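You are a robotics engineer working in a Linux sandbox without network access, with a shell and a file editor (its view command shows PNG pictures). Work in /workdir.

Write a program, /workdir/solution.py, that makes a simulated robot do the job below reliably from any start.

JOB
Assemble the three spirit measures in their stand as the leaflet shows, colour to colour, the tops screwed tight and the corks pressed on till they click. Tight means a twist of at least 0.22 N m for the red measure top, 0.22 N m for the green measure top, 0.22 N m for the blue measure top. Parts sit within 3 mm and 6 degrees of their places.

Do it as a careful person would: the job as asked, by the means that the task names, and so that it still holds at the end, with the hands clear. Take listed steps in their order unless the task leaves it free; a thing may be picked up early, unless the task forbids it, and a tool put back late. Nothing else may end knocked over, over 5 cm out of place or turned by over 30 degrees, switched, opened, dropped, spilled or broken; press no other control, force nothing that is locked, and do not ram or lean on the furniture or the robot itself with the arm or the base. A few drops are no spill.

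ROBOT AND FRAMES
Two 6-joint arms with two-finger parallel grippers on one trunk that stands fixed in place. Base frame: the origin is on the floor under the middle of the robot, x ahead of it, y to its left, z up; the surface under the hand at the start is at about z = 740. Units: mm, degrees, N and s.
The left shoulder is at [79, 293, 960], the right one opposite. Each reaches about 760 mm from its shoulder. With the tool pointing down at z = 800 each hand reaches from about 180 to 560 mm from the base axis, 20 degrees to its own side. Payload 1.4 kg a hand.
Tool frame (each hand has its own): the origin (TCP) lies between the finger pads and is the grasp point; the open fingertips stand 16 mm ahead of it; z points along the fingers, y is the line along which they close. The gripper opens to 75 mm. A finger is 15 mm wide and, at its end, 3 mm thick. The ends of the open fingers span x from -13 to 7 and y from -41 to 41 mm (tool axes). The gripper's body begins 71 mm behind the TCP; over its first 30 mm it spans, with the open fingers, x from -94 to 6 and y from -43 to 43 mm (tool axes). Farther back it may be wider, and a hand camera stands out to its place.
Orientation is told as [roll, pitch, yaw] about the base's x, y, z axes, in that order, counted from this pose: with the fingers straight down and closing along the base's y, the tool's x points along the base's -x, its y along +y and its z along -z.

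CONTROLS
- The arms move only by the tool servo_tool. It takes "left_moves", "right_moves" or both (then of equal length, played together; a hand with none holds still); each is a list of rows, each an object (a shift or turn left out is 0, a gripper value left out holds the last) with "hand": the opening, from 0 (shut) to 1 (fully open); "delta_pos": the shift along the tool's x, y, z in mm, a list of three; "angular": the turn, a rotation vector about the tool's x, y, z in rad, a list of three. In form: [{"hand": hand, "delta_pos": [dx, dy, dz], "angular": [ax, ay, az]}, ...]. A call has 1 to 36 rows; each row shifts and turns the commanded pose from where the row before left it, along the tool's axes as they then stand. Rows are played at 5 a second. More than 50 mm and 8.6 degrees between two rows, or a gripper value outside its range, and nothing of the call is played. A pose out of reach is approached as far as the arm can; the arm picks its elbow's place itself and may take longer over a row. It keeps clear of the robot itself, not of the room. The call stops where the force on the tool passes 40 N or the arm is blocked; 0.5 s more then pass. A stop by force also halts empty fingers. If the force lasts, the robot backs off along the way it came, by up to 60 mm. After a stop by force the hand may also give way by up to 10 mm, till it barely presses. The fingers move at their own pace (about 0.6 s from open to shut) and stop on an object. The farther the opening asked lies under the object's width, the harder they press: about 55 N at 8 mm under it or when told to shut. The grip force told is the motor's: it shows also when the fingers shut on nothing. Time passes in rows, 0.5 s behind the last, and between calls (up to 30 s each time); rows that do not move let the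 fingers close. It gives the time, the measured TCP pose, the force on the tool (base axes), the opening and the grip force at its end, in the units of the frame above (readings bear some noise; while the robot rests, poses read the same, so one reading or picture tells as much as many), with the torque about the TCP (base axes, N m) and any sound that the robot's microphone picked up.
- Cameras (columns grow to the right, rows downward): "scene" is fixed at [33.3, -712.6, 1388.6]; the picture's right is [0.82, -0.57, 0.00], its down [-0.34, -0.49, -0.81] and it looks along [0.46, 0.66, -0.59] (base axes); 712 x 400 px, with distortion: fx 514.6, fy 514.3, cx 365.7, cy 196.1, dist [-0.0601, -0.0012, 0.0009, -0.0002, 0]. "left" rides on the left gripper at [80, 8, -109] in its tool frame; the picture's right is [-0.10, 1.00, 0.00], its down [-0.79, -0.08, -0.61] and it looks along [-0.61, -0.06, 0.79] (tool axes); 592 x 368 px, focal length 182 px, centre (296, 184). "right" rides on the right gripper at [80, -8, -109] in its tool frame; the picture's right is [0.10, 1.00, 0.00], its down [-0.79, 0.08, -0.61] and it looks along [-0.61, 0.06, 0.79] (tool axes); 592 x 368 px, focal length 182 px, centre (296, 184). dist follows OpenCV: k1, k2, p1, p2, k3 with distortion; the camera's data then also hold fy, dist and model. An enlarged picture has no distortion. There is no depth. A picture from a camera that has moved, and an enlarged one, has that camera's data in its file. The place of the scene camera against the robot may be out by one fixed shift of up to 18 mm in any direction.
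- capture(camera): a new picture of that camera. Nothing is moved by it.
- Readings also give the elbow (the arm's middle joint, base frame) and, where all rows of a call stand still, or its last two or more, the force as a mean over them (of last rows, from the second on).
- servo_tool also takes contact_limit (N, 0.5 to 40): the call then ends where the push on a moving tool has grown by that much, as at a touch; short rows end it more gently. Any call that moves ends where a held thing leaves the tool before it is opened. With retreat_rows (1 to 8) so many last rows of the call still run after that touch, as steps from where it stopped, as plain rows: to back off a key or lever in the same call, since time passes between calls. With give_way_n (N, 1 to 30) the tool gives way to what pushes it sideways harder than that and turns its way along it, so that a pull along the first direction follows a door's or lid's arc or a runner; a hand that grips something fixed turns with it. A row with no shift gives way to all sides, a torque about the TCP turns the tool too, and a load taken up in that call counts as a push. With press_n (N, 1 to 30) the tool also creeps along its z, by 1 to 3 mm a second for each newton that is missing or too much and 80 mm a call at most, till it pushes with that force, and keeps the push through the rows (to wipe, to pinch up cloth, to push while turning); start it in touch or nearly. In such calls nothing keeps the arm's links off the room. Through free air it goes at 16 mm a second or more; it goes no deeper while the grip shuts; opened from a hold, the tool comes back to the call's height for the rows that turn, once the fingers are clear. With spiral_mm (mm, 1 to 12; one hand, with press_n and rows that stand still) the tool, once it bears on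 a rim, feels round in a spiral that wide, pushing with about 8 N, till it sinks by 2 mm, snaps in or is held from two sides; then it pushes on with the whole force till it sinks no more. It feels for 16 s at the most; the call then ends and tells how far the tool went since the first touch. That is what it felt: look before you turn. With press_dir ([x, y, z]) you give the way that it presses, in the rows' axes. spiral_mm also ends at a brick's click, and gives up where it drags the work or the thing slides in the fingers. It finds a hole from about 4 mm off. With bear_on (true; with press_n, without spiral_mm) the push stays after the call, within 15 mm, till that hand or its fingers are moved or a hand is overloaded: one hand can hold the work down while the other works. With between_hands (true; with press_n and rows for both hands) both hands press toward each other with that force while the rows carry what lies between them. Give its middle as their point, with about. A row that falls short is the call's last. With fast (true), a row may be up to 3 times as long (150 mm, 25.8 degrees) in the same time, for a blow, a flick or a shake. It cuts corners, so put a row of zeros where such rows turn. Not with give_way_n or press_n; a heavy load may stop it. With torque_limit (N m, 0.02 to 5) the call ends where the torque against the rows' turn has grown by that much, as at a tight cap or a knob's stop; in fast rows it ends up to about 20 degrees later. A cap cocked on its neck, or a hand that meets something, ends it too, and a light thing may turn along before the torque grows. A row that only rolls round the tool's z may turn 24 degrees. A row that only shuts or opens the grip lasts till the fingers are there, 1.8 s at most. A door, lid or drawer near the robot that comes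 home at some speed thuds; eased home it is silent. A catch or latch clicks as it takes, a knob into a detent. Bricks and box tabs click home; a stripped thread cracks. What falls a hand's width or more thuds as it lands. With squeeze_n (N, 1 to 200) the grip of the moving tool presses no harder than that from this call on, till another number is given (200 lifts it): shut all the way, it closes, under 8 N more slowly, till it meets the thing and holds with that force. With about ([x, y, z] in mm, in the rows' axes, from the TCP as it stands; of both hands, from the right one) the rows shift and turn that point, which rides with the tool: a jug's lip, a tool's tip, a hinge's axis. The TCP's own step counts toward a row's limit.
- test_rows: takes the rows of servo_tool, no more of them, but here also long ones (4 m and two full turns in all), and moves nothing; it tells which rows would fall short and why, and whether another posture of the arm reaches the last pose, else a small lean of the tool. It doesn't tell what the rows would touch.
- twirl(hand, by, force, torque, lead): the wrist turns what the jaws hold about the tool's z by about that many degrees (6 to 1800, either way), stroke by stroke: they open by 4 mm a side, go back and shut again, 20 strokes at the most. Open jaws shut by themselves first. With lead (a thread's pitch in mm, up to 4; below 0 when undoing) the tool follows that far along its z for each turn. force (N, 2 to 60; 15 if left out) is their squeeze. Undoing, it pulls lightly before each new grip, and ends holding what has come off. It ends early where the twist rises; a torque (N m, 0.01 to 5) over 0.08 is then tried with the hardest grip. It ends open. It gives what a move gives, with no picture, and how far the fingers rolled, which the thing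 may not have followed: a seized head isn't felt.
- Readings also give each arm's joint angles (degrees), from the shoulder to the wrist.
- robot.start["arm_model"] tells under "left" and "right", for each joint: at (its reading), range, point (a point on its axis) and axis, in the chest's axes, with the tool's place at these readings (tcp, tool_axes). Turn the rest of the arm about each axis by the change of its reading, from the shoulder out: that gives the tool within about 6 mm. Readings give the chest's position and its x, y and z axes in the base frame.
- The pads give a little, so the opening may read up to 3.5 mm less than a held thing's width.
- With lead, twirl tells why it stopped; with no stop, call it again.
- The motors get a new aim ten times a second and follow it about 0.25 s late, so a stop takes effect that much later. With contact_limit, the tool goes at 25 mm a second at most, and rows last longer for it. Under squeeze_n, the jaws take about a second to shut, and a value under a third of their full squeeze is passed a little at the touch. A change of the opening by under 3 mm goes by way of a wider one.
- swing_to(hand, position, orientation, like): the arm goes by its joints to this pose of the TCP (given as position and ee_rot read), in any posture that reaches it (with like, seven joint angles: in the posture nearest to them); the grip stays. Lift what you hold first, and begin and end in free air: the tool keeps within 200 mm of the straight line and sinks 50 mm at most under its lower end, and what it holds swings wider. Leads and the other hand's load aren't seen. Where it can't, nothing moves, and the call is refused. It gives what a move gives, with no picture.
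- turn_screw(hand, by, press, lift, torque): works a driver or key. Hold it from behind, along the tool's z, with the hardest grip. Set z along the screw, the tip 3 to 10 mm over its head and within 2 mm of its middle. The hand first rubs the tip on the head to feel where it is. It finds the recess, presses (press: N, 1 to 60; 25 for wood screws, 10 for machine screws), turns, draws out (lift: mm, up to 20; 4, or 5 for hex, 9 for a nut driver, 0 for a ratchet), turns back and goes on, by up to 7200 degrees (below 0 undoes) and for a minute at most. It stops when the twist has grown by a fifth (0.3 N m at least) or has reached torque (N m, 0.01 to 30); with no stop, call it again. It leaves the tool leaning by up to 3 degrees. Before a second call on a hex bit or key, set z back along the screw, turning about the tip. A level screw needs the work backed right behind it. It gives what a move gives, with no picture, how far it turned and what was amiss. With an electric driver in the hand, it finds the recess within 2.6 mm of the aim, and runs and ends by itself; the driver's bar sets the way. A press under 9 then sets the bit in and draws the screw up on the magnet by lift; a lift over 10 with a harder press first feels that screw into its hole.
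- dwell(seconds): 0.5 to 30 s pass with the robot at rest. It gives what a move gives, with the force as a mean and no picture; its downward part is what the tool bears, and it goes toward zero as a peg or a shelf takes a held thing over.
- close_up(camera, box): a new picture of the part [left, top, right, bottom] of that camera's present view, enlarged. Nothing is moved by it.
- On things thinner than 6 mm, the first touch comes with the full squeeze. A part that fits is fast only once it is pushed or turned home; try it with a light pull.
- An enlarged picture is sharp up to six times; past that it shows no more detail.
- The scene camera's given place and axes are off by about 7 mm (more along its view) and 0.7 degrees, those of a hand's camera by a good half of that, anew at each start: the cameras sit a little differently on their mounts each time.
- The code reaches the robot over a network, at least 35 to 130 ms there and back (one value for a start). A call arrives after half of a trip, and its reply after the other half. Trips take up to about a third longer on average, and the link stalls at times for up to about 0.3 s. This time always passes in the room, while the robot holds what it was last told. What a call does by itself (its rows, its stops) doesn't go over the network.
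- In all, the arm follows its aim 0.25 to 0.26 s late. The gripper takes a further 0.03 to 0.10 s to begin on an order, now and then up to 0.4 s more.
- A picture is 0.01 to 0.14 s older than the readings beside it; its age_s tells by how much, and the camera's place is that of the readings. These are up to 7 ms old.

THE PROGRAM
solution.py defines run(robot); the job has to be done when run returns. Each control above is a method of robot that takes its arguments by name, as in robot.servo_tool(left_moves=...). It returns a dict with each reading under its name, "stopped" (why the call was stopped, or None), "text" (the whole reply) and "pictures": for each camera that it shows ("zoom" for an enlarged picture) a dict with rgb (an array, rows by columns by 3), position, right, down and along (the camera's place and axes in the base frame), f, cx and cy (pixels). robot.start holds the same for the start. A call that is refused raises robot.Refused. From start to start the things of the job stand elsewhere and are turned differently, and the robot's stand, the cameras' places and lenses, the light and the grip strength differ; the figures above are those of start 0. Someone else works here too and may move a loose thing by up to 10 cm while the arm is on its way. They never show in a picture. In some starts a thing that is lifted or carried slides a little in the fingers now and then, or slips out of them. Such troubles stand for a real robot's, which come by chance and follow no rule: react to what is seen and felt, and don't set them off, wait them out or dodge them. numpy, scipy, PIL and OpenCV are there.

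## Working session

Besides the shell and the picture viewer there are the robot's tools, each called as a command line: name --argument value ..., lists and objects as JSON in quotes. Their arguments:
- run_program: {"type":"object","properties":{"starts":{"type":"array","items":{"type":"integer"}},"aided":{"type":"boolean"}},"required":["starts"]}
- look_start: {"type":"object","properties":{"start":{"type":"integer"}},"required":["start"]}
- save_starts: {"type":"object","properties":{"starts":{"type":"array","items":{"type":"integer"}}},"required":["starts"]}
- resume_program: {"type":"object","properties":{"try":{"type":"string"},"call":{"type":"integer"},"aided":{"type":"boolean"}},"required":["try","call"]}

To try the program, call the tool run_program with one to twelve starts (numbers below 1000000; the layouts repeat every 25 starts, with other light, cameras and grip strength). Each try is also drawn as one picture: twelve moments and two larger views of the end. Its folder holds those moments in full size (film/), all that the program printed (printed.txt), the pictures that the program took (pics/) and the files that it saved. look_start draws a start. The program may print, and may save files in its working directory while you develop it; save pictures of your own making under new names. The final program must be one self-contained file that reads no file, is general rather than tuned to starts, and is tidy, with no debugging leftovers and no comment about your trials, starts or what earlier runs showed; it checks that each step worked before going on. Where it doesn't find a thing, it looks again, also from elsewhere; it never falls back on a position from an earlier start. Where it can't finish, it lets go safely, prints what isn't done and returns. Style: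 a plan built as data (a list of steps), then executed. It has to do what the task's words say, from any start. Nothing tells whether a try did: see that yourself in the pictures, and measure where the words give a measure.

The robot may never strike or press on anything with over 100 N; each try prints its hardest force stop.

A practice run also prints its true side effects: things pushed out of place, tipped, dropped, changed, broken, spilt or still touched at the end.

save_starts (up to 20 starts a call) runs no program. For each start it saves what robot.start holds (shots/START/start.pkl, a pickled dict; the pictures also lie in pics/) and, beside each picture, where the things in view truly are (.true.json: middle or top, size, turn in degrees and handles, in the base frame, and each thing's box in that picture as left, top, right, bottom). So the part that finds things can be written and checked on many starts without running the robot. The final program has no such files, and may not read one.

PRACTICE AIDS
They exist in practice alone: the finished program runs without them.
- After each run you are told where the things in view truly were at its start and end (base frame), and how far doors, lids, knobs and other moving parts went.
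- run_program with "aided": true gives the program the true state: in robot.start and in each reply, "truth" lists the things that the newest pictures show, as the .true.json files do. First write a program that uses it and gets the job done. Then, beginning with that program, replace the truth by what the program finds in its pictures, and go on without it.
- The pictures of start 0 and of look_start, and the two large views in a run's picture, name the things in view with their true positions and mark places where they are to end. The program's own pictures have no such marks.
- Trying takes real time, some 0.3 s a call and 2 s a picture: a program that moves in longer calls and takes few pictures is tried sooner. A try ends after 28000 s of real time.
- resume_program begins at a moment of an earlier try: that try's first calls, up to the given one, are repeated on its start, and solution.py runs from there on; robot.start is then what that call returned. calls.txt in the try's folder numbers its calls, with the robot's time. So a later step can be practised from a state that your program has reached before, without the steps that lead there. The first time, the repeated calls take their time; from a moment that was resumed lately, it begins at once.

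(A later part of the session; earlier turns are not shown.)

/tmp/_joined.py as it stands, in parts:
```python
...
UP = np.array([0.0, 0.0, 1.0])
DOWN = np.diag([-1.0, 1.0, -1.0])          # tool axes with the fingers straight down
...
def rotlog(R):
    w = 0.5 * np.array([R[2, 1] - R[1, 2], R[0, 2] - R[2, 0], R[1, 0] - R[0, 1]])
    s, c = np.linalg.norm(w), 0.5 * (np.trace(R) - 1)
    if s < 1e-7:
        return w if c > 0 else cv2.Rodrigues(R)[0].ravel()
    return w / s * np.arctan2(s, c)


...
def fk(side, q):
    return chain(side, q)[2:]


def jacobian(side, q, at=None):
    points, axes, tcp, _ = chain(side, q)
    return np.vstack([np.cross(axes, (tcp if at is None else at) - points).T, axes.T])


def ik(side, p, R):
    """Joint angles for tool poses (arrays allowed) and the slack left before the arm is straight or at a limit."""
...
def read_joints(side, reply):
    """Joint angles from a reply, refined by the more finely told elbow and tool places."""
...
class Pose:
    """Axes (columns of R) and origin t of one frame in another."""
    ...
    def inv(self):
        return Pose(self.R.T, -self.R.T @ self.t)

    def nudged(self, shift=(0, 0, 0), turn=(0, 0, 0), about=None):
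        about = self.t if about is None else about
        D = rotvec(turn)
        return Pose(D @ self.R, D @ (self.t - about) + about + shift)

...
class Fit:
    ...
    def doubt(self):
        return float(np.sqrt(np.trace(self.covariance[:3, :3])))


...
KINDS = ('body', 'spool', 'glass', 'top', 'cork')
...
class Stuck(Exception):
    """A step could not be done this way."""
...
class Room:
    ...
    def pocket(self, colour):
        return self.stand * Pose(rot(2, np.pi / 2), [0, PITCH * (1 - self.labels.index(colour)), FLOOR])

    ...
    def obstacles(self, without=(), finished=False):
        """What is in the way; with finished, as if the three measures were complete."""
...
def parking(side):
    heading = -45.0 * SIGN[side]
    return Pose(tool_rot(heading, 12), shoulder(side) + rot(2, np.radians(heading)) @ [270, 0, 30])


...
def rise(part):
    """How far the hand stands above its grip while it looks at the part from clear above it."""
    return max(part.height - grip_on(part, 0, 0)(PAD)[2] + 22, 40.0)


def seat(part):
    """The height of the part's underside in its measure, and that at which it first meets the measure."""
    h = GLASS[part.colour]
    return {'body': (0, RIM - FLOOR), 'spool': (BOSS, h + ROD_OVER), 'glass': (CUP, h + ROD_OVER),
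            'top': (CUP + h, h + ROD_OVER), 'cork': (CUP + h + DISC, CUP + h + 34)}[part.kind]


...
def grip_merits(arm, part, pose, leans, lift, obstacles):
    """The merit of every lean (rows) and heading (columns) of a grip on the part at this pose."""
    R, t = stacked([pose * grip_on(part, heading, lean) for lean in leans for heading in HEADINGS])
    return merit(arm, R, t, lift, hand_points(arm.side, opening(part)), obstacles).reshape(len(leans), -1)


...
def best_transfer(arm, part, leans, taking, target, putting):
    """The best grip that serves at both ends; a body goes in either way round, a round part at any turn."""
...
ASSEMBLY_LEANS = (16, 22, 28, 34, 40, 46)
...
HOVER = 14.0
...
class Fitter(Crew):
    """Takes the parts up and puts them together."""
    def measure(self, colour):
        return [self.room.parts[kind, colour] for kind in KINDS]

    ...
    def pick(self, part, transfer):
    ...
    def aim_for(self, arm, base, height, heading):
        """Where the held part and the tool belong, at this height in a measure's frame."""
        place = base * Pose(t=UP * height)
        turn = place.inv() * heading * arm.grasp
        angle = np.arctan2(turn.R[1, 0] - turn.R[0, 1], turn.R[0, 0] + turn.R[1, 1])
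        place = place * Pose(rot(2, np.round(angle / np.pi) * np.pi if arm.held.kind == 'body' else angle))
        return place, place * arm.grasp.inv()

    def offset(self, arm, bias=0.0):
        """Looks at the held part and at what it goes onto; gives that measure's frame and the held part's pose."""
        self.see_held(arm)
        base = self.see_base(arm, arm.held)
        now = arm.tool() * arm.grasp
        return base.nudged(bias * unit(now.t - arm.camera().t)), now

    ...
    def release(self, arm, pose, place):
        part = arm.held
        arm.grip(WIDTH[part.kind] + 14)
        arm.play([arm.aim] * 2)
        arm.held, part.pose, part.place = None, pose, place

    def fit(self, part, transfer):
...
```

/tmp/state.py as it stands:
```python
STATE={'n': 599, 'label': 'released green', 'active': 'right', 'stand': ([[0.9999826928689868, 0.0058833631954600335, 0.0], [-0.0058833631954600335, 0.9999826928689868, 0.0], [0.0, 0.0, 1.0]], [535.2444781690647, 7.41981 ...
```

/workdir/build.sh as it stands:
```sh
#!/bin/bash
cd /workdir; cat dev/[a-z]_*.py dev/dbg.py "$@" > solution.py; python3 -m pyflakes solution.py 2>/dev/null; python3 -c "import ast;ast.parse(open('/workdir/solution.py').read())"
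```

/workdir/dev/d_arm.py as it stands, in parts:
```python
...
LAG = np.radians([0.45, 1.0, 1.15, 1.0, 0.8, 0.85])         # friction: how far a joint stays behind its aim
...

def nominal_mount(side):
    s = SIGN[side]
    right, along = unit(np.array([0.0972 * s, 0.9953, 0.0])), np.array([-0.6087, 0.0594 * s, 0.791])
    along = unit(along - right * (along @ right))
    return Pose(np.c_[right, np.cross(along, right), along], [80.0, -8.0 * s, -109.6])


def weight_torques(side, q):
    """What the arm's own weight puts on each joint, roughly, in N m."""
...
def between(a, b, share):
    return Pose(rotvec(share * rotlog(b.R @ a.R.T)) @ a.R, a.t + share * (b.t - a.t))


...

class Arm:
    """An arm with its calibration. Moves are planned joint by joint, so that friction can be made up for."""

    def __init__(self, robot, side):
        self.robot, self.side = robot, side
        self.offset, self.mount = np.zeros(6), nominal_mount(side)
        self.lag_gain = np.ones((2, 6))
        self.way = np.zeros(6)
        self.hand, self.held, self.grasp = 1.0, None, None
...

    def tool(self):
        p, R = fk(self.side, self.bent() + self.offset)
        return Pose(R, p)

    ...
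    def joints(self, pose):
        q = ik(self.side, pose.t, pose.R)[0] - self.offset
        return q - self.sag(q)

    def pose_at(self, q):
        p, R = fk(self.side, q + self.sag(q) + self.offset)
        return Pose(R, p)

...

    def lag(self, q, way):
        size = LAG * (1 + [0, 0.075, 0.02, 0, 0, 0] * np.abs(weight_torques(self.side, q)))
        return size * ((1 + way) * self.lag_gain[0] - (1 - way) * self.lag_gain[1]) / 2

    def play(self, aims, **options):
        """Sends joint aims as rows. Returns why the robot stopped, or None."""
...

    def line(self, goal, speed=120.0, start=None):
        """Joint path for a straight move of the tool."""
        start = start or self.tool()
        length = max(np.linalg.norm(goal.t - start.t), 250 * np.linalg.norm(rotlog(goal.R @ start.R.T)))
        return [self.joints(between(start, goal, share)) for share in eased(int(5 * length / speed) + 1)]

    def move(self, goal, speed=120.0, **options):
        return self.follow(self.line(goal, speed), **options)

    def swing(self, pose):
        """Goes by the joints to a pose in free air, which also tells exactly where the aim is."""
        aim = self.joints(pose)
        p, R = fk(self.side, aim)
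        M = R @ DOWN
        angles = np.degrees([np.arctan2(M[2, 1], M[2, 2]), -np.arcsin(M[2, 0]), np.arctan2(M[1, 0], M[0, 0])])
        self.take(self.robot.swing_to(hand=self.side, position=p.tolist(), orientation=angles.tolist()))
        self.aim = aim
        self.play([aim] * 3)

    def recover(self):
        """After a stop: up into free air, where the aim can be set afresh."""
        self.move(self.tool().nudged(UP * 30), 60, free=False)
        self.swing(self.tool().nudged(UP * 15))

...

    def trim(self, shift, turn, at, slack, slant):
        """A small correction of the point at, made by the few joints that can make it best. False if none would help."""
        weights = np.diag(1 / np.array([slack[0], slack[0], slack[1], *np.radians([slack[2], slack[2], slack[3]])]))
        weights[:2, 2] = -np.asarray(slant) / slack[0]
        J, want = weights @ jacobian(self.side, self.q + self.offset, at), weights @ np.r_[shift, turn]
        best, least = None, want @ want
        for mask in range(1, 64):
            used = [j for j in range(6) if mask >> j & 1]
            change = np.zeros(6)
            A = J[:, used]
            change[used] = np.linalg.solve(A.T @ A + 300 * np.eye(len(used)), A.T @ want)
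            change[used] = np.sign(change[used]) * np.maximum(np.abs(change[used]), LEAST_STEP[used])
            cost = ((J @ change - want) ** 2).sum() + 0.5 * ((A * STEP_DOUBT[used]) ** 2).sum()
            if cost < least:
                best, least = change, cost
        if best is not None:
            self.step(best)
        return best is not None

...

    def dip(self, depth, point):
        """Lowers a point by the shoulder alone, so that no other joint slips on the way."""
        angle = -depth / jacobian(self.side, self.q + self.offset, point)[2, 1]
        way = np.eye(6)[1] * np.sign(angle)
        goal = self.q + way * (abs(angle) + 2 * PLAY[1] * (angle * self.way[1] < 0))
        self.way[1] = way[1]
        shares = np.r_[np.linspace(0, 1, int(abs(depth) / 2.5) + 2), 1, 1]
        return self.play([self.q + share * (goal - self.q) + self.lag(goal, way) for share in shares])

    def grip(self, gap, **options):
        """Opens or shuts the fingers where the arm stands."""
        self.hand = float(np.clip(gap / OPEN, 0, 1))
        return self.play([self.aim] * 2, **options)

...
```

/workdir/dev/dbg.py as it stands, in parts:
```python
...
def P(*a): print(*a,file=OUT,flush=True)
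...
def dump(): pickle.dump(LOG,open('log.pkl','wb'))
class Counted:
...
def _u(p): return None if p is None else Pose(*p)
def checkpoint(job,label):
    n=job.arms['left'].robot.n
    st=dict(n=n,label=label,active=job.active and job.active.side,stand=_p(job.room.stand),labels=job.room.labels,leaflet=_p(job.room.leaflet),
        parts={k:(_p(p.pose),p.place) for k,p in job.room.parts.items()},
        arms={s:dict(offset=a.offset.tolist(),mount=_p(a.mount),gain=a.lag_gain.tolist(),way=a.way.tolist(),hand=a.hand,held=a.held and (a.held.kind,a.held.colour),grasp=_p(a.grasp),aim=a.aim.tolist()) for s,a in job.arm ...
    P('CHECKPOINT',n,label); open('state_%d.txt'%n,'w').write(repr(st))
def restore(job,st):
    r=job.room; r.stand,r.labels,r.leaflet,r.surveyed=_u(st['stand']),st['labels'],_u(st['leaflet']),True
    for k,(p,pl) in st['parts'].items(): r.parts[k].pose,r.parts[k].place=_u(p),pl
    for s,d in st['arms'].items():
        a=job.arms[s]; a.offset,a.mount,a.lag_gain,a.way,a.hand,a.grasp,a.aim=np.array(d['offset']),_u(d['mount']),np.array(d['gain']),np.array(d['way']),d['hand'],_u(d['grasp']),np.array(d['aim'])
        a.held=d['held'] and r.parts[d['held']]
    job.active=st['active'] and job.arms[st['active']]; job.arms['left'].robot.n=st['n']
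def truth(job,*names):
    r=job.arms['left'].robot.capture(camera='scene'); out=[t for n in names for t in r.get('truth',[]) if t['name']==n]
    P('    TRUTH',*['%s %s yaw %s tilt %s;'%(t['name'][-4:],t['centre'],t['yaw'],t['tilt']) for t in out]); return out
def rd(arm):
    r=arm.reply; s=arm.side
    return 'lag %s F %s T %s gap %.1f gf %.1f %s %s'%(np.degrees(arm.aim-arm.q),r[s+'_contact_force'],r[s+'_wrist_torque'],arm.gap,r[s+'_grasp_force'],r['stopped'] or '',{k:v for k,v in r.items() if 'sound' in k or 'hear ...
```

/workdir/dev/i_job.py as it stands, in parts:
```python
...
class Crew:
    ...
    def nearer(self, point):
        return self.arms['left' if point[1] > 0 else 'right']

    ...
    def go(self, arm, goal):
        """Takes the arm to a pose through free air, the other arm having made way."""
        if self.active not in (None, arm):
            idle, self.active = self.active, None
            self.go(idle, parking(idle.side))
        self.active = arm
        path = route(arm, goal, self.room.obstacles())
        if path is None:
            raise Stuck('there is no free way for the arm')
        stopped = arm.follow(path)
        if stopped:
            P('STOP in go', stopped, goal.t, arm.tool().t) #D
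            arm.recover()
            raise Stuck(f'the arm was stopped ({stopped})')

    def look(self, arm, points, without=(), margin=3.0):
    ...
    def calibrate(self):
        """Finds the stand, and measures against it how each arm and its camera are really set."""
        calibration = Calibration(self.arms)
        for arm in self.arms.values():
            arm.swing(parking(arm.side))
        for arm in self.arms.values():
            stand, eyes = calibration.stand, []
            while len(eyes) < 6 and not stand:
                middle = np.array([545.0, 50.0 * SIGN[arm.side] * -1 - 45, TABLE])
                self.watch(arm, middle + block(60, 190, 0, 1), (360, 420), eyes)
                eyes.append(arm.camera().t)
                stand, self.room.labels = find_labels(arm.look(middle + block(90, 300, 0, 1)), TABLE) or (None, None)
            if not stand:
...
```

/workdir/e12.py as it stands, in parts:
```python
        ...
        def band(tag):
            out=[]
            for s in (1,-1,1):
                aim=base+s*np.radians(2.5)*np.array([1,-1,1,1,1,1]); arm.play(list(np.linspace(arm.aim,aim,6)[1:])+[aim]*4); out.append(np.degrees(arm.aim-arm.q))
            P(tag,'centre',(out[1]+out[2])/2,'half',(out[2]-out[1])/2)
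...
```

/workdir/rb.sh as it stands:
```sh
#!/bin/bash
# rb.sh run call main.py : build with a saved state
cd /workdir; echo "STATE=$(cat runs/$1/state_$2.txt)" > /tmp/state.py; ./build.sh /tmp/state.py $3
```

View /workdir/pics/m.png

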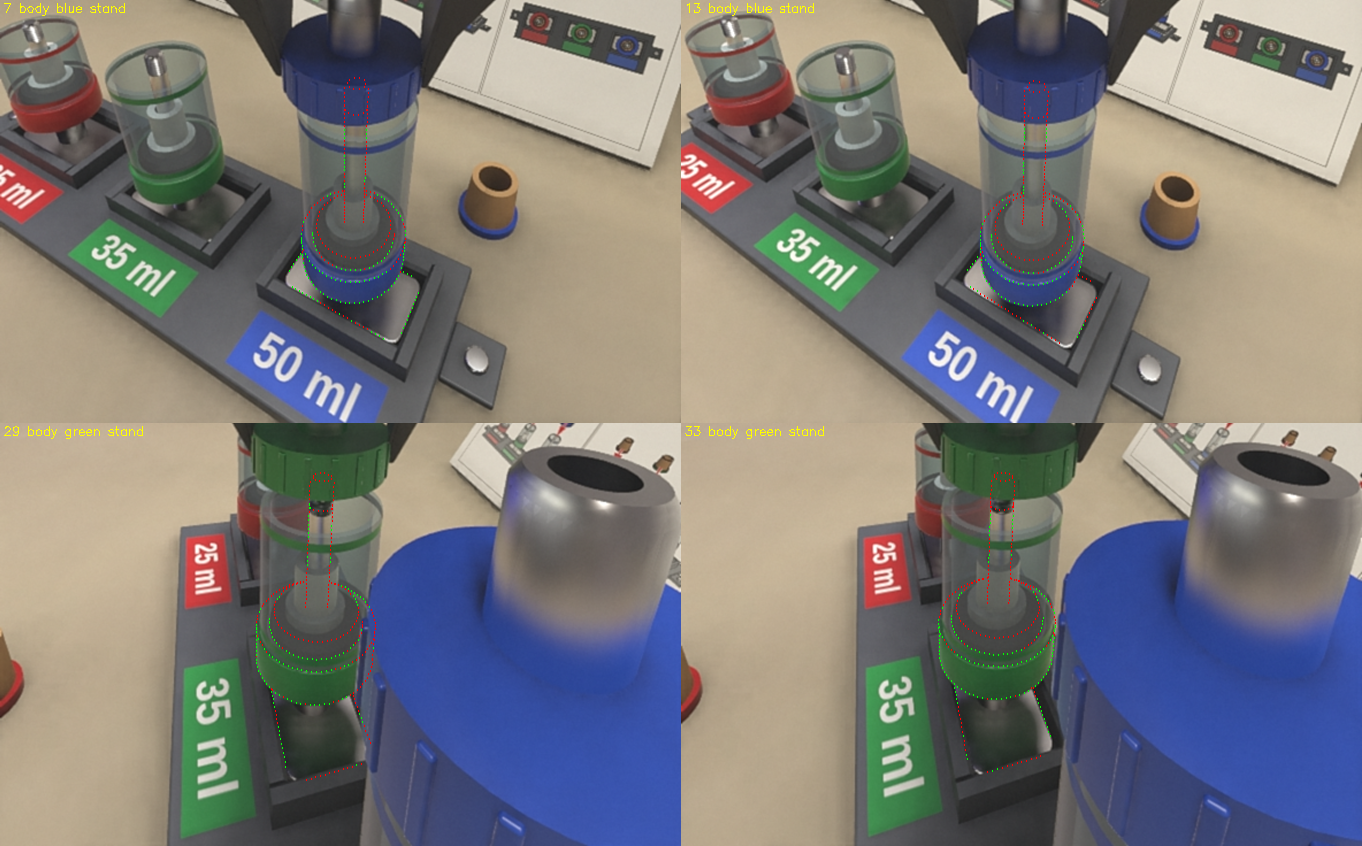

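```bash
cd /workdir; python3 - <<'E'
s=open('dev/d_arm.py').read()
a=s.index("LAG = "); b=s.index("def nominal_mount")
s=s[:a]+'''LAG = np.radians([0.45, 1.0, 1.0, 0.9, 0.78, 0.8])           # friction: how far a joint stays behind its aim
PLAY = np.radians([0.16, 0.08, 0.04, 0.03, 0.13, 0.07])      # backlash between a link and its motor
FLEX = np.radians([0.0, 0.06, -0.15, 0.55, 0.0, 0.0])        # sag of a link for each N m of its own weight
LEAST_STEP = np.radians([0.06, 0.3, 0.35, 0.28, 0.2, 0.2])   # a joint that breaks loose goes this far at least
STEP_DOUBT = np.radians([0.07, 0.18, 0.25, 0.18, 0.12, 0.12])
STIFFNESS = np.array([80.0, 80.0, 80.0, 10.0, 10.0, 10.0])   # N m for each radian between a joint and its aim


'''+s[b:]
a=s.index("class Arm:"); b=s.index("    def tool(self)")
s=s[:a]+'''class Friction:
    """Each joint stays behind its aim by a band; the band's middle and width are learnt from every free move."""

    def __init__(self, side):
        self.side = side
        self.band = np.tile([0.0, 1.0], (6, 1))
        self.doubt = np.tile(np.diag([np.radians(0.3), 0.3]) ** 2, (6, 1, 1))

    def size(self, q):
        return LAG * (1 + [0, 0.075, 0.02, 0, 0, 0] * np.abs(weight_torques(self.side, q)))

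    def lag(self, q, way):
        return self.band[:, 0] + way * self.band[:, 1] * self.size(q)

    def blur(self, degrees):
        self.doubt[:, 0, 0] += (LAG * degrees) ** 2

    def learn(self, q, aim, way):
        nearly_straight = ik(self.side, *fk(self.side, aim))[1] < 25
        noise = 1.3 * STEP_DOUBT * (1 + 2 * nearly_straight * np.array([0, 1, 1, 1, 0, 0]))
        surprise = np.clip(aim - q - self.lag(q, way), -LAG, LAG)
        self.blur(0.06)
        self.doubt[:, 1, 1] += 0.015 ** 2
        for j in np.flatnonzero(way):
            slope = np.array([1.0, way[j] * self.size(q)[j]])
            gain = self.doubt[j] @ slope / (slope @ self.doubt[j] @ slope + noise[j] ** 2)
            self.band[j] += gain * surprise[j]
            self.doubt[j] -= np.outer(gain, slope @ self.doubt[j])


class Arm:
    """An arm with its calibration. Moves are planned joint by joint, so that friction can be made up for."""

    def __init__(self, robot, side):
        self.robot, self.side = robot, side
        self.offset, self.mount, self.friction = np.zeros(6), nominal_mount(side), Friction(side)
        self.hand, self.held, self.grasp = 1.0, None, None
        self.links = read_joints(side, robot.start)
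        self.take(robot.start)
        self.aim, self.adrift = self.q.copy(), True

    def take(self, reply):
        self.reply = reply
        self.q = read_joints(self.side, reply)
        self.links = np.clip(self.links, self.q - PLAY, self.q + PLAY)
        self.gap = reply[self.side + '_finger_gap']

    def sag(self, q):
        return FLEX * weight_torques(self.side, q)

    def bent(self):
        """The links' angles, but for the joints' zero errors."""
        return self.links + self.sag(self.q)

'''+s[b:]
a=s.index("    def lag(self, q, way):\n        size = LAG"); b=s.index("    def line(self")
s=s[:a]+'''    def play(self, aims, hands=None, **options):
        """Sends joint aims as rows. Returns why the robot stopped, or None."""
        rows, last = [], Pose(*fk(self.side, self.aim)[::-1])
        for aim, hand in zip(aims, hands or itertools.repeat(self.hand)):
            first, goal = last, Pose(*fk(self.side, aim)[::-1])
            pieces = int(max(np.linalg.norm(goal.t - last.t) / 48, np.linalg.norm(rotlog(last.R.T @ goal.R)) / 0.145)) + 1
            for i in range(pieces):
                pose = between(first, goal, (i + 1) / pieces)
                step = last.inv() * pose
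                rows.append({'delta_pos': step.t.tolist(), 'angular': rotlog(step.R).tolist(), 'hand': hand})
                last = pose
        for i in range(0, len(rows), 36):
            self.take(self.robot.servo_tool(**{self.side + '_moves': rows[i:i + 36]}, **options))
            if self.reply['stopped']:
                P('STOPPED', self.reply['stopped'], self.reply[self.side + '_contact_force']) #D
                self.aim, self.adrift = self.q.copy(), True
                self.friction.blur(0.6)
                return self.reply['stopped']
        self.aim = np.array(aims[-1])
        return None

    def strain(self, q, point, push):
        """How far the aims must lead for a downward push (N) on a point of the tool."""
        return -1e-3 * push * jacobian(self.side, q + self.offset, self.pose_at(q)(point))[2] / STIFFNESS

    def follow(self, path, rest=3, free=True, **options):
        """Takes the links along a path, each aim leading by the joint's friction and backlash."""
        path = np.vstack([self.links, path])
        ways, way = np.zeros_like(path), np.zeros(6)
        for k in range(len(path) - 1, 0, -1):
            change = path[k] - path[k - 1]
            way = np.where(np.abs(change) > 1e-5, np.sign(change), way)
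            ways[k] = way
        ways[:, np.ptp(path, axis=0) < 0.4 * LEAST_STEP] = 0
        ways[0] = 0.8 * ways[1]
        aims = [q + PLAY * way + self.friction.lag(q, way) for q, way in zip(path, ways)]
        run = np.abs(np.where(ways[1:] == ways[-1], np.diff(path, axis=0), 0).sum(0))
        way = np.where(run > np.radians(0.5), ways[-1], 0)
        self.links = np.where(way != 0, path[-1] - way, self.links)
        self.friction.blur(0.25 * np.sqrt(np.abs(path[-1] - path[0]).max()))
        stopped = self.play(aims + aims[-1:] * rest, **options)
        if free and rest and not stopped:
            LOG.append(('lag', self.side, self.q.copy(), self.aim.copy(), way.copy(), run, self.links - path[-1], self.friction.band.copy())) #D
            self.friction.learn(self.q, self.aim, way)
        return stopped

'''+s[b:]
a=s.index("    def swing(self"); b=s.index("    def trim(self")
s=s[:a]+'''    def swing(self, aim):
        """Goes by the joints to an aim in free air, which also tells exactly where the aim is."""
        p, R = fk(self.side, aim)
        M = R @ DOWN
        angles = np.degrees([np.arctan2(M[2, 1], M[2, 2]), -np.arcsin(M[2, 0]), np.arctan2(M[1, 0], M[0, 0])])
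        try:
            self.take(self.robot.swing_to(hand=self.side, position=p.tolist(), orientation=angles.tolist()))
        except self.robot.Refused as refusal:
            P('SWING refused', refusal) #D
            return
        if self.adrift:
            self.friction.band[:, 0] = 0
        self.friction.blur(0.2)
        self.aim, self.adrift = (self.q.copy(), True) if self.reply['stopped'] else (aim, False)

    def relax(self):
        """Takes the strain off every joint where it stands."""
        return self.play([self.q + self.friction.lag(self.q, 0)] * 2)

    def step(self, change):
        """Moves some links by a little and leaves the others stuck where they are."""
        way = np.sign(change)
        goal = self.links + change + PLAY * way
        aim = goal + self.friction.lag(goal, way)
        loose = np.where(np.abs(change) < 1.3 * LEAST_STEP, 0.4 * LEAST_STEP * way, 0)
        was = self.links.copy() #D
        if not self.play([aim + loose, aim, aim]):
            self.friction.learn(self.q, self.aim, way)
        LOG.append(('step', self.side, change, self.links - was, aim - self.q, self.friction.band.copy())) #D

'''+s[b:]
a=s.index("    def dip(self"); b=s.index("    def grip(self")
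s=s[:a]+'''    def dip(self, depth, point):
        """Lowers a point by the shoulder alone, so that no other joint slips on the way."""
        angle = -depth / jacobian(self.side, self.q + self.offset, point)[2, 1]
        shares = np.linspace(0, 1, int(abs(depth) / 2.5) + 2)[1:]
        return self.follow([self.links + np.eye(6)[1] * angle * share for share in shares], 2, False)

'''+s[b:]
s=s.replace("+ 0.5 * ((A * STEP_DOUBT[used]) ** 2).sum()","+ 0.25 * ((A * STEP_DOUBT[used]) ** 2).sum()")
open('dev/d_arm.py','w').write(s)
s=open('dev/i_job.py').read()
s=s.replace("""        stopped = arm.follow(path)
        if stopped:
            P('STOP in go', stopped, goal.t, arm.tool().t) #D
            arm.recover()
            raise Stuck(f'the arm was stopped ({stopped})')
""","""        stopped = arm.follow(path)
        if stopped:
            raise Stuck(f'the arm was stopped ({stopped})')
        if arm.adrift:
            arm.swing(arm.joints(goal))
""")
s=s.replace("arm.swing(parking(arm.side))","arm.swing(arm.joints(parking(arm.side)))")
open('dev/i_job.py','w').write(s)
s=open('dev/dbg.py').read()
s=s.replace("gain=a.lag_gain.tolist(),way=a.way.tolist(),","band=a.friction.band.tolist(),doubt=a.friction.doubt.tolist(),links=a.links.tolist(),adrift=a.adrift,")
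s=s.replace("a.offset,a.mount,a.lag_gain,a.way,a.hand,a.grasp,a.aim=np.array(d['offset']),_u(d['mount']),np.array(d['gain']),np.array(d['way']),d['hand'],_u(d['grasp']),np.array(d['aim'])",
"a.offset,a.mount,a.hand,a.grasp,a.aim=np.array(d['offset']),_u(d['mount']),d['hand'],_u(d['grasp']),np.array(d['aim'])\n        if 'band' in d: a.friction.band,a.friction.doubt,a.links,a.adrift=np.array(d['band']),np.array(d['doubt']),np.array(d['links']),d['adrift']")
open('dev/dbg.py','w').write(s)
E
cat > e13.py <<'E'

def plan(job,part,side=None):
    room=job.room; pocket=room.pocket(part.colour); depth,entry=seat(part); target=pocket*Pose(t=UP*depth); best=None
    for arm in (job.nearer(pocket.t),):
        a=grip_merits(arm,part,part.pose,ASSEMBLY_LEANS,rise(part),room.obstacles([part]))
        b=grip_merits(arm,part,target,ASSEMBLY_LEANS,entry-depth+HOVER,room.obstacles(job.measure(part.colour)[:KINDS.index(part.kind)+1]))
        t=best_transfer(arm,part,ASSEMBLY_LEANS,a,target,b)
        if best is None or t.score>best.score+3: best=t
    return best
def run(robot):
    job=Fitter(Counted(robot)); restore(job,STATE); room=job.room; arm=job.arms['right']
    try:
        arm.move(arm.tool().nudged(UP*50),60); arm.swing(arm.joints(arm.tool().nudged(UP*10)))
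        part=room.parts['cork','blue']; t=plan(job,part)
        job.pick(part,t); base=job.fit(part,t); checkpoint(job,'cork on')
        names=('blue collared cork','blue measure top','blue measure body'); truth(job,*names)
        place,goal=job.aim_for(arm,base,seat(part)[0],t.target*t.grip)
        arm.move(goal,20,free=False); base,now=job.offset(arm); P('down',base.inv()(now.t)-UP*seat(part)[0],rd(arm)); truth(job,*names)
        checkpoint(job,'cork down')
        q=arm.links.copy(); point=arm.grasp.t
        for f in (2,4,6,8,10,12,14,16,18,20,22):
            st=arm.play([q+arm.friction.lag(q,0)+arm.strain(q,point,f)]*4); P(f,rd(arm),[l for l in arm.reply['text'].split('\n') if not l.startswith(('left','right','chest','clock'))],[k for k in arm.reply if not k.startswith(('left','right','chest','clock'))])
            base,now=job.offset(arm); P('   at',base.inv()(now.t)-UP*seat(part)[0]); truth(job,*names)
            if st: break
        arm.relax(); job.release(arm,now,'stand'); truth(job,*names)
    finally: dump()
E
./rb.sh 013_start2 840 e13.py
```

```text
(no output)
```

resume_program --try "013_start2" --call 840 --aided true

```text
start 2: the program ran to its end; ended at 1232 s after 76 calls; force stops 0; side effects: none; picture: runs/016_start2/film.png
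truly, at the start (base frame, mm): red measure body middle [649.0, 62.0, 781.0], turned 50.0 degrees; valve spool middle [661.0, 373.0, 750.0], turned -76.0 degrees; short sight glass middle [620.0, 190.0, 758.0], turned -163.0 degrees; green measure body middle [467.0, 220.0, 788.0], turned 68.0 degrees; valve spool middle [395.0, 138.0, 750.0], turned 53.0 degrees; medium sight glass middle [349.0, -15.0, 764.0], turned 5.0 degrees; blue measure body middle [307.0, 181.0, 797.0], turned 106.0 degrees; valve spool middle [441.0, 302.0, 750.0], turned 65.0 degrees; tall sight glass middle [387.0, 389.0, 774.0], turned -98.0 degrees; red measure top middle [700.0, -357.0, 757.0], turned 121.0 degrees; red collared cork middle [424.0, 52.0, 754.0], turned -50.0 degrees; green measure top middle [567.0, -274.0, 757.0], turned 168.0 degrees; green collared cork middle [425.0, -290.0, 754.0], turned 58.0 degrees; blue measure top middle [429.0, -151.0, 757.0], turned 140.0 degrees; blue collared cork middle [625.0, -128.0, 754.0], turned 66.0 degrees
truly, at the end (base frame, mm): red measure body middle [551.0, 104.0, 789.0], turned 90.0 degrees; valve spool middle [550.0, -84.0, 803.0], turned 107.0 degrees; short sight glass middle [551.0, 105.0, 806.0], turned 167.0 degrees; green measure body middle [549.0, 10.0, 796.0], turned 90.0 degrees; valve spool middle [551.0, 104.0, 803.0], turned 60.0 degrees; medium sight glass middle [549.0, 10.0, 812.0], turned 22.0 degrees; blue measure body middle [550.0, -84.0, 805.0], turned 89.0 degrees; valve spool middle [549.0, 10.0, 803.0], turned 19.0 degrees; tall sight glass middle [551.0, -84.0, 822.0], turned -151.0 degrees; red measure top middle [700.0, -357.0, 757.0], turned 121.0 degrees; red collared cork middle [424.0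, 52.0, 754.0], turned -50.0 degrees; green measure top middle [549.0, 10.0, 858.0], turned -115.0 degrees; green collared cork middle [425.0, -290.0, 754.0], turned 58.0 degrees; blue measure top middle [550.0, -84.0, 873.0], turned 122.0 degrees; blue collared cork middle [550.0, -84.0, 884.0], turned 29.0 degrees; leaflet middle [810.0, -4.0, 873.0], turned -94.0 degrees
```

```bash
cd /workdir; cat runs/016_start2/out.txt | head -120; ls; wc -l dev/*.py
```

```text
PICK blue cork right score 8.5 [ 608.9 -130.7  738. ] lean 40 1174.9
   see blue cork sup 0.84 365 [ 0.43  2.07 -1.24] [0.   0.28 0.  ] sd [0.06 0.1  0.06]
  off [  3.95   1.92 -33.86]
   see blue cork sup 0.77 459 [-0.07 -0.54  0.17] [ 0.15 -0.01 -0.04] sd [0.05 0.08 0.03]
  off [ 1.74 -0.02 -7.11]
   see blue cork sup 0.75 485 [-0.01 -0.26 -0.09] [-0.04  0.05  0.02] sd [0.04 0.08 0.03]
  off [-0.36 -0.08  1.41]
  gripped 24.6 27.7 [11.25  0.24 21.4 ]
   see blue cork sup 0.85 437 [-0.07 -0.17  0.08] [-0.06  0.15  0.  ] sd [0.04 0.07 0.02]
FIT blue cork 1190.3
   see blue cork sup 0.80 437 [ 0.02 -0.07 -0.04] [-0.17 -0.01 -0.  ] sd [0.08 0.05 0.03]
   see blue top sup 0.71 255 [0.88 0.07 0.73] [-0.16  0.51 -0.  ] sd [0.15 0.09 0.1 ]
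  align [3.43 1.71] gap 16.8 [-0.12  0.52 -0.65]
      trim [ 0.57 -0.01 -0.85] [0.65 0.02] [ 0.16 -0.12 -0.03]
      trim [0.42 0.19 2.59] [0.16 0.07] [ 0.42 -0.28 -0.23]
      trim [-0.29 -0.13 -3.  ] [0.01 0.  ] [ 0.18  0.24 -0.22]
      trim [ 0.14  0.06 -0.26] [0.16 0.07] [ 0.29  0.01 -0.22]
   see blue cork sup 0.78 437 [-0.03 -0.01 -0.  ] [ 0.01  0.01 -0.  ] sd [0.08 0.05 0.03]
   see blue top sup 0.70 200 [0.64 0.76 0.51] [-0.01  0.47 -0.  ] sd [0.2  0.11 0.13]
  align [0.04 0.74] gap 4.0 [ 0.43 -0.05 -0.23]
      trim [-0.02  0.71 -0.48] [0.04 0.74] [ 0.43 -0.05 -0.23]
      trim [-0.08  0.07 -0.89] [0.03 0.12] [ 0.07 -0.14  0.21]
   see blue cork sup 0.79 438 [-0.02 -0.02  0.01] [-0.    0.01  0.  ] sd [0.08 0.05 0.03]
   see blue top sup 0.71 200 [1.02 0.75 0.96] [-0.05  0.37  0.  ] sd [0.2  0.1  0.13]
  align [0.31 0.13] gap 4.0 [ 0.03 -0.24  0.22]
   see blue cork sup 0.79 437 [-0.01  0.    0.02] [ 0.05 -0.05 -0.  ] sd [0.08 0.05 0.03]
   see blue top sup 0.75 186 [0.91 0.62 0.18] [-0.06  0.43 -0.  ] sd [0.19 0.1  0.11]
  DIP sunk 5.4 [-0.93 -0.32 -4.58] [-2.3, -0.8, 1.6]
CHECKPOINT 867 cork on
    TRUTH cork [550.0, -84.0, 899.0] yaw 28.0 tilt 1;  top [550.0, -84.0, 873.0] yaw 121.0 tilt 0; body [550.0, -84.0, 805.0] yaw 88.0 tilt 0;
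   see blue cork sup 0.73 439 [-0.06 -0.02  0.01] [-0.02  0.03  0.  ] sd [0.09 0.05 0.03]
   see blue top sup 0.66 163 [2.66 0.98 1.02] [-0.65  0.99 -0.  ] sd [0.21 0.14 0.12]
down [0.56 0.77 1.  ] lag [-0.04  1.23  0.97 -0.6  -0.82 -0.62] F [1.5, 0.7, 2.1] T [-0.01, 0.05, -0.01] gap 24.6 gf 27.7  
    TRUTH cork [553.0, -83.0, 886.0] yaw 29.0 tilt 1;  top [552.0, -83.0, 873.0] yaw 122.0 tilt 1; body [551.0, -84.0, 806.0] yaw 88.0 tilt 1;
CHECKPOINT 872 cork down
2 lag [-0.08  0.31  0.5   1.11 -0.08  0.04] F [1.7, -0.4, 2.4] T [-0.01, 0.01, 0.03] gap 24.6 gf 27.8   [] ['stopped', 'text', 'truth', 'pictures']
   see blue cork sup 0.72 439 [-0.01  0.01 -0.  ] [0.01 0.02 0.  ] sd [0.09 0.05 0.03]
   see blue top sup 0.66 163 [2.49 0.96 0.96] [-0.6   1.08  0.  ] sd [0.21 0.14 0.12]
   at [0.52 0.73 0.95]
    TRUTH cork [553.0, -83.0, 886.0] yaw 29.0 tilt 1;  top [552.0, -83.0, 873.0] yaw 122.0 tilt 1; body [551.0, -84.0, 806.0] yaw 88.0 tilt 1;
4 lag [-0.    1.02  0.91  2.19 -0.12  0.05] F [1.3, 0.6, 4.0] T [0.01, -0.04, 0.01] gap 24.6 gf 27.6  {'heard': 'snap'} ['heard: snap'] ['stopped', 'text', 'heard', 'truth', 'pictures']
   see blue cork sup 0.66 438 [ 0.06  0.02 -0.03] [-0.29  0.48  0.  ] sd [0.09 0.05 0.03]
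   see blue top sup 0.71 164 [1.32 0.94 0.35] [-0.28  0.68 -0.  ] sd [0.18 0.12 0.12]
   at [0.01 0.   0.18]
    TRUTH cork [551.0, -84.0, 884.0] yaw 29.0 tilt 0;  top [551.0, -84.0, 873.0] yaw 122.0 tilt 0; body [551.0, -84.0, 806.0] yaw 89.0 tilt 0;
6 lag [-0.03  1.69  1.43  3.59 -0.14  0.04] F [2.2, 1.5, 5.7] T [0.05, -0.04, 0.02] gap 24.6 gf 27.7   [] ['stopped', 'text', 'truth', 'pictures']
   see blue cork sup 0.70 395 [ 0.04  0.03 -0.01] [ 0.07 -0.09 -0.  ] sd [0.1  0.06 0.03]
   see blue top sup 0.73 164 [ 0.95  0.79 -0.11] [-0.25  0.72 -0.  ] sd [0.18 0.12 0.12]
   at [ 0.01 -0.    0.19]
    TRUTH cork [551.0, -84.0, 884.0] yaw 29.0 tilt 0;  top [551.0, -84.0, 873.0] yaw 122.0 tilt 0; body [550.0, -84.0, 806.0] yaw 89.0 tilt 0;
8 lag [-0.08  2.38  1.82  5.08 -0.17  0.05] F [-1.1, -1.0, 6.3] T [0.1, -0.09, 0.05] gap 24.6 gf 27.5   [] ['stopped', 'text', 'truth', 'pictures']
   see blue cork sup 0.75 364 [-0.03 -0.    0.01] [ 0.07 -0.08 -0.  ] sd [0.1  0.06 0.03]
   see blue top sup 0.72 168 [ 0.23  0.48 -1.17] [-0.25  0.76  0.  ] sd [0.17 0.11 0.11]
   at [-0.   -0.01  0.18]
    TRUTH cork [551.0, -84.0, 884.0] yaw 29.0 tilt 0;  top [551.0, -84.0, 873.0] yaw 122.0 tilt 0; body [550.0, -84.0, 806.0] yaw 89.0 tilt 0;
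10 lag [ 0.03  2.98  2.38  6.53 -0.07  0.04] F [0.3, 0.2, 9.6] T [0.03, -0.05, 0.01] gap 24.6 gf 26.8   [] ['stopped', 'text', 'truth', 'pictures']
   see blue cork sup 0.74 362 [0.   0.01 0.  ] [ 0.04 -0.05 -0.  ] sd [0.1  0.06 0.03]
   see blue top sup 0.72 168 [-0.09  0.45 -2.34] [-0.29  0.79 -0.  ] sd [0.17 0.11 0.1 ]
   at [-0.03 -0.01  0.17]
    TRUTH cork [551.0, -84.0, 884.0] yaw 29.0 tilt 0;  top [551.0, -84.0, 873.0] yaw 122.0 tilt 0; body [550.0, -84.0, 805.0] yaw 89.0 tilt 0;
12 lag [ 0.05  3.69  2.85  7.85 -0.11  0.04] F [0.5, -0.1, 10.4] T [0.02, -0.05, 0.02] gap 24.6 gf 27.5   [] ['stopped', 'text', 'truth', 'pictures']
   see blue cork sup 0.75 359 [ 0.02  0.01 -0.  ] [ 0.04 -0.06 -0.  ] sd [0.1  0.06 0.03]
   see blue top sup 0.71 168 [-0.89  0.1  -2.94] [-0.34  0.91  0.  ] sd [0.17 0.11 0.11]
   at [-0.   -0.01  0.16]
    TRUTH cork [550.0, -84.0, 884.0] yaw 29.0 tilt 0;  top [550.0, -84.0, 873.0] yaw 122.0 tilt 0; body [550.0, -84.0, 805.0] yaw 89.0 tilt 0;
14 lag [-0.    4.37  3.36  9.14 -0.12  0.03] F [-0.6, -0.8, 12.7] T [0.01, -0.03, 0.04] gap 24.6 gf 27.3   [] ['stopped', 'text', 'truth', 'pictures']
   see blue cork sup 0.76 355 [-0.02 -0.01  0.01] [ 0.02 -0.03 -0.  ] sd [0.1  0.06 0.03]
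   see blue top sup 0.73 169 [-1.98 -0.36 -3.87] [-0.43  1.12 -0.06] sd [0.18 0.12 0.12]
   at [0.06 0.05 0.11]
    TRUTH cork [550.0, -84.0, 884.0] yaw 29.0 tilt 0;  top [550.0, -84.0, 873.0] yaw 122.0 tilt 0; body [550.0, -84.0, 805.0] yaw 89.0 tilt 0;
16 lag [-0.02  5.05  3.81 10.61 -0.14  0.03] F [0.9, 0.2, 13.9] T [0.03, -0.05, -0.02] gap 24.6 gf 27.7   [] ['stopped', 'text', 'truth', 'pictures']
   see blue cork sup 0.75 351 [0.02 0.   0.  ] [-0.   -0.05  0.  ] sd [0.1  0.06 0.03]
   see blue top sup 0.61 169 [-2.89 -1.03 -4.09] [-0.55  0.42 -0.  ] sd [0.21 0.15 0.16]
   at [ 0.66  0.52 -0.5 ]
    TRUTH cork [550.0, -84.0, 884.0] yaw 29.0 tilt 0;  top [550.0, -84.0, 873.0] yaw 122.0 tilt 0; body [550.0, -84.0, 805.0] yaw 89.0 tilt 0;
18 lag [ 0.05  5.69  4.3  12.05 -0.07  0.04] F [2.0, 1.3, 16.9] T [0.01, -0.05, 0.03] gap 24.6 gf 27.4   [] ['stopped', 'text', 'truth', 'pictures']
   see blue cork sup 0.78 205 [ 0.47  0.32 -0.11] [ 0.15 -0.05 -0.01] sd [0.29 0.16 0.07]
   see blue top sup 0.62 173 [-3.62 -1.03 -5.1 ] [-0.55  0.49  0.  ] sd [0.21 0.14 0.14]
   at [ 1.21  0.9  -0.68]
    TRUTH cork [550.0, -84.0, 884.0] yaw 29.0 tilt 0;  top [550.0, -84.0, 873.0] yaw 122.0 tilt 0; body [550.0, -84.0, 805.0] yaw 89.0 tilt 0;
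STOPPED stopped in row 4 (right hand): the arm was blocked; the commanded pose is now the measured one [-0.8, -0.4, 3.3]
20 lag [0. 0. 0. 0. 0. 0.] F [-0.8, -0.4, 3.3] T [-0.07, 0.15, -0.05] gap 24.6 gf 27.1 stopped in row 4 (right hand): the arm was blocked; the commanded pose is now the measured one  ['stops so far: 1', 'stopped in row 4 (right hand): the arm was blocked; the commanded pose is now the measured one'] ['stopped', 'text', 'stops so far', 'stopped in row 4 (right hand)', 'truth', 'pictures']
   see blue cork sup 0.74 363 [-0.47 -0.32  0.11] [-0.13  0.01  0.  ] sd [0.1  0.06 0.03]
   see blue top sup 0.72 168 [-0.4   0.83 -1.57] [-0.15  0.78  0.  ] sd [0.17 0.11 0.11]
   at [-0.02 -0.02  0.19]
    TRUTH cork [551.0, -84.0, 884.0] yaw 29.0 tilt 0;  top [551.0, -84.0, 873.0] yaw 122.0 tilt 0; body [550.0, -84.0, 806.0] yaw 89.0 tilt 0;
    TRUTH cork [550.0, -84.0, 884.0] yaw 29.0 tilt 0;  top [550.0, -84.0, 873.0] yaw 122.0 tilt 0; body [550.0, -84.0, 805.0] yaw 89.0 tilt 0;
a1.py
a2.py
a3.py
a4.py
a5.py
a6.py
a7.py
build.sh
dev
e10.py
e11.py
e12.py
e13.py
e6.py
e7.py
e8.py
e9.py
layouts.pkl
old
out.txt
pics
rb.sh
runs
shots
solution.py
start0
sv.py
test.pkl
  111 dev/a_kin.py
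  313 dev/b_vision.py
  154 dev/c_shapes.py
  269 dev/d_arm.py
   37 dev/dbg.py
  141 dev/e_room.py
   62 dev/f_calib.py
   78 dev/g_survey.py
   66 dev/h_plan.py
  144 dev/i_job.py
  126 dev/j_work.py
   12 dev/mont.py
   18 dev/plot.py
   64 dev/tools.py
 1595 total
```

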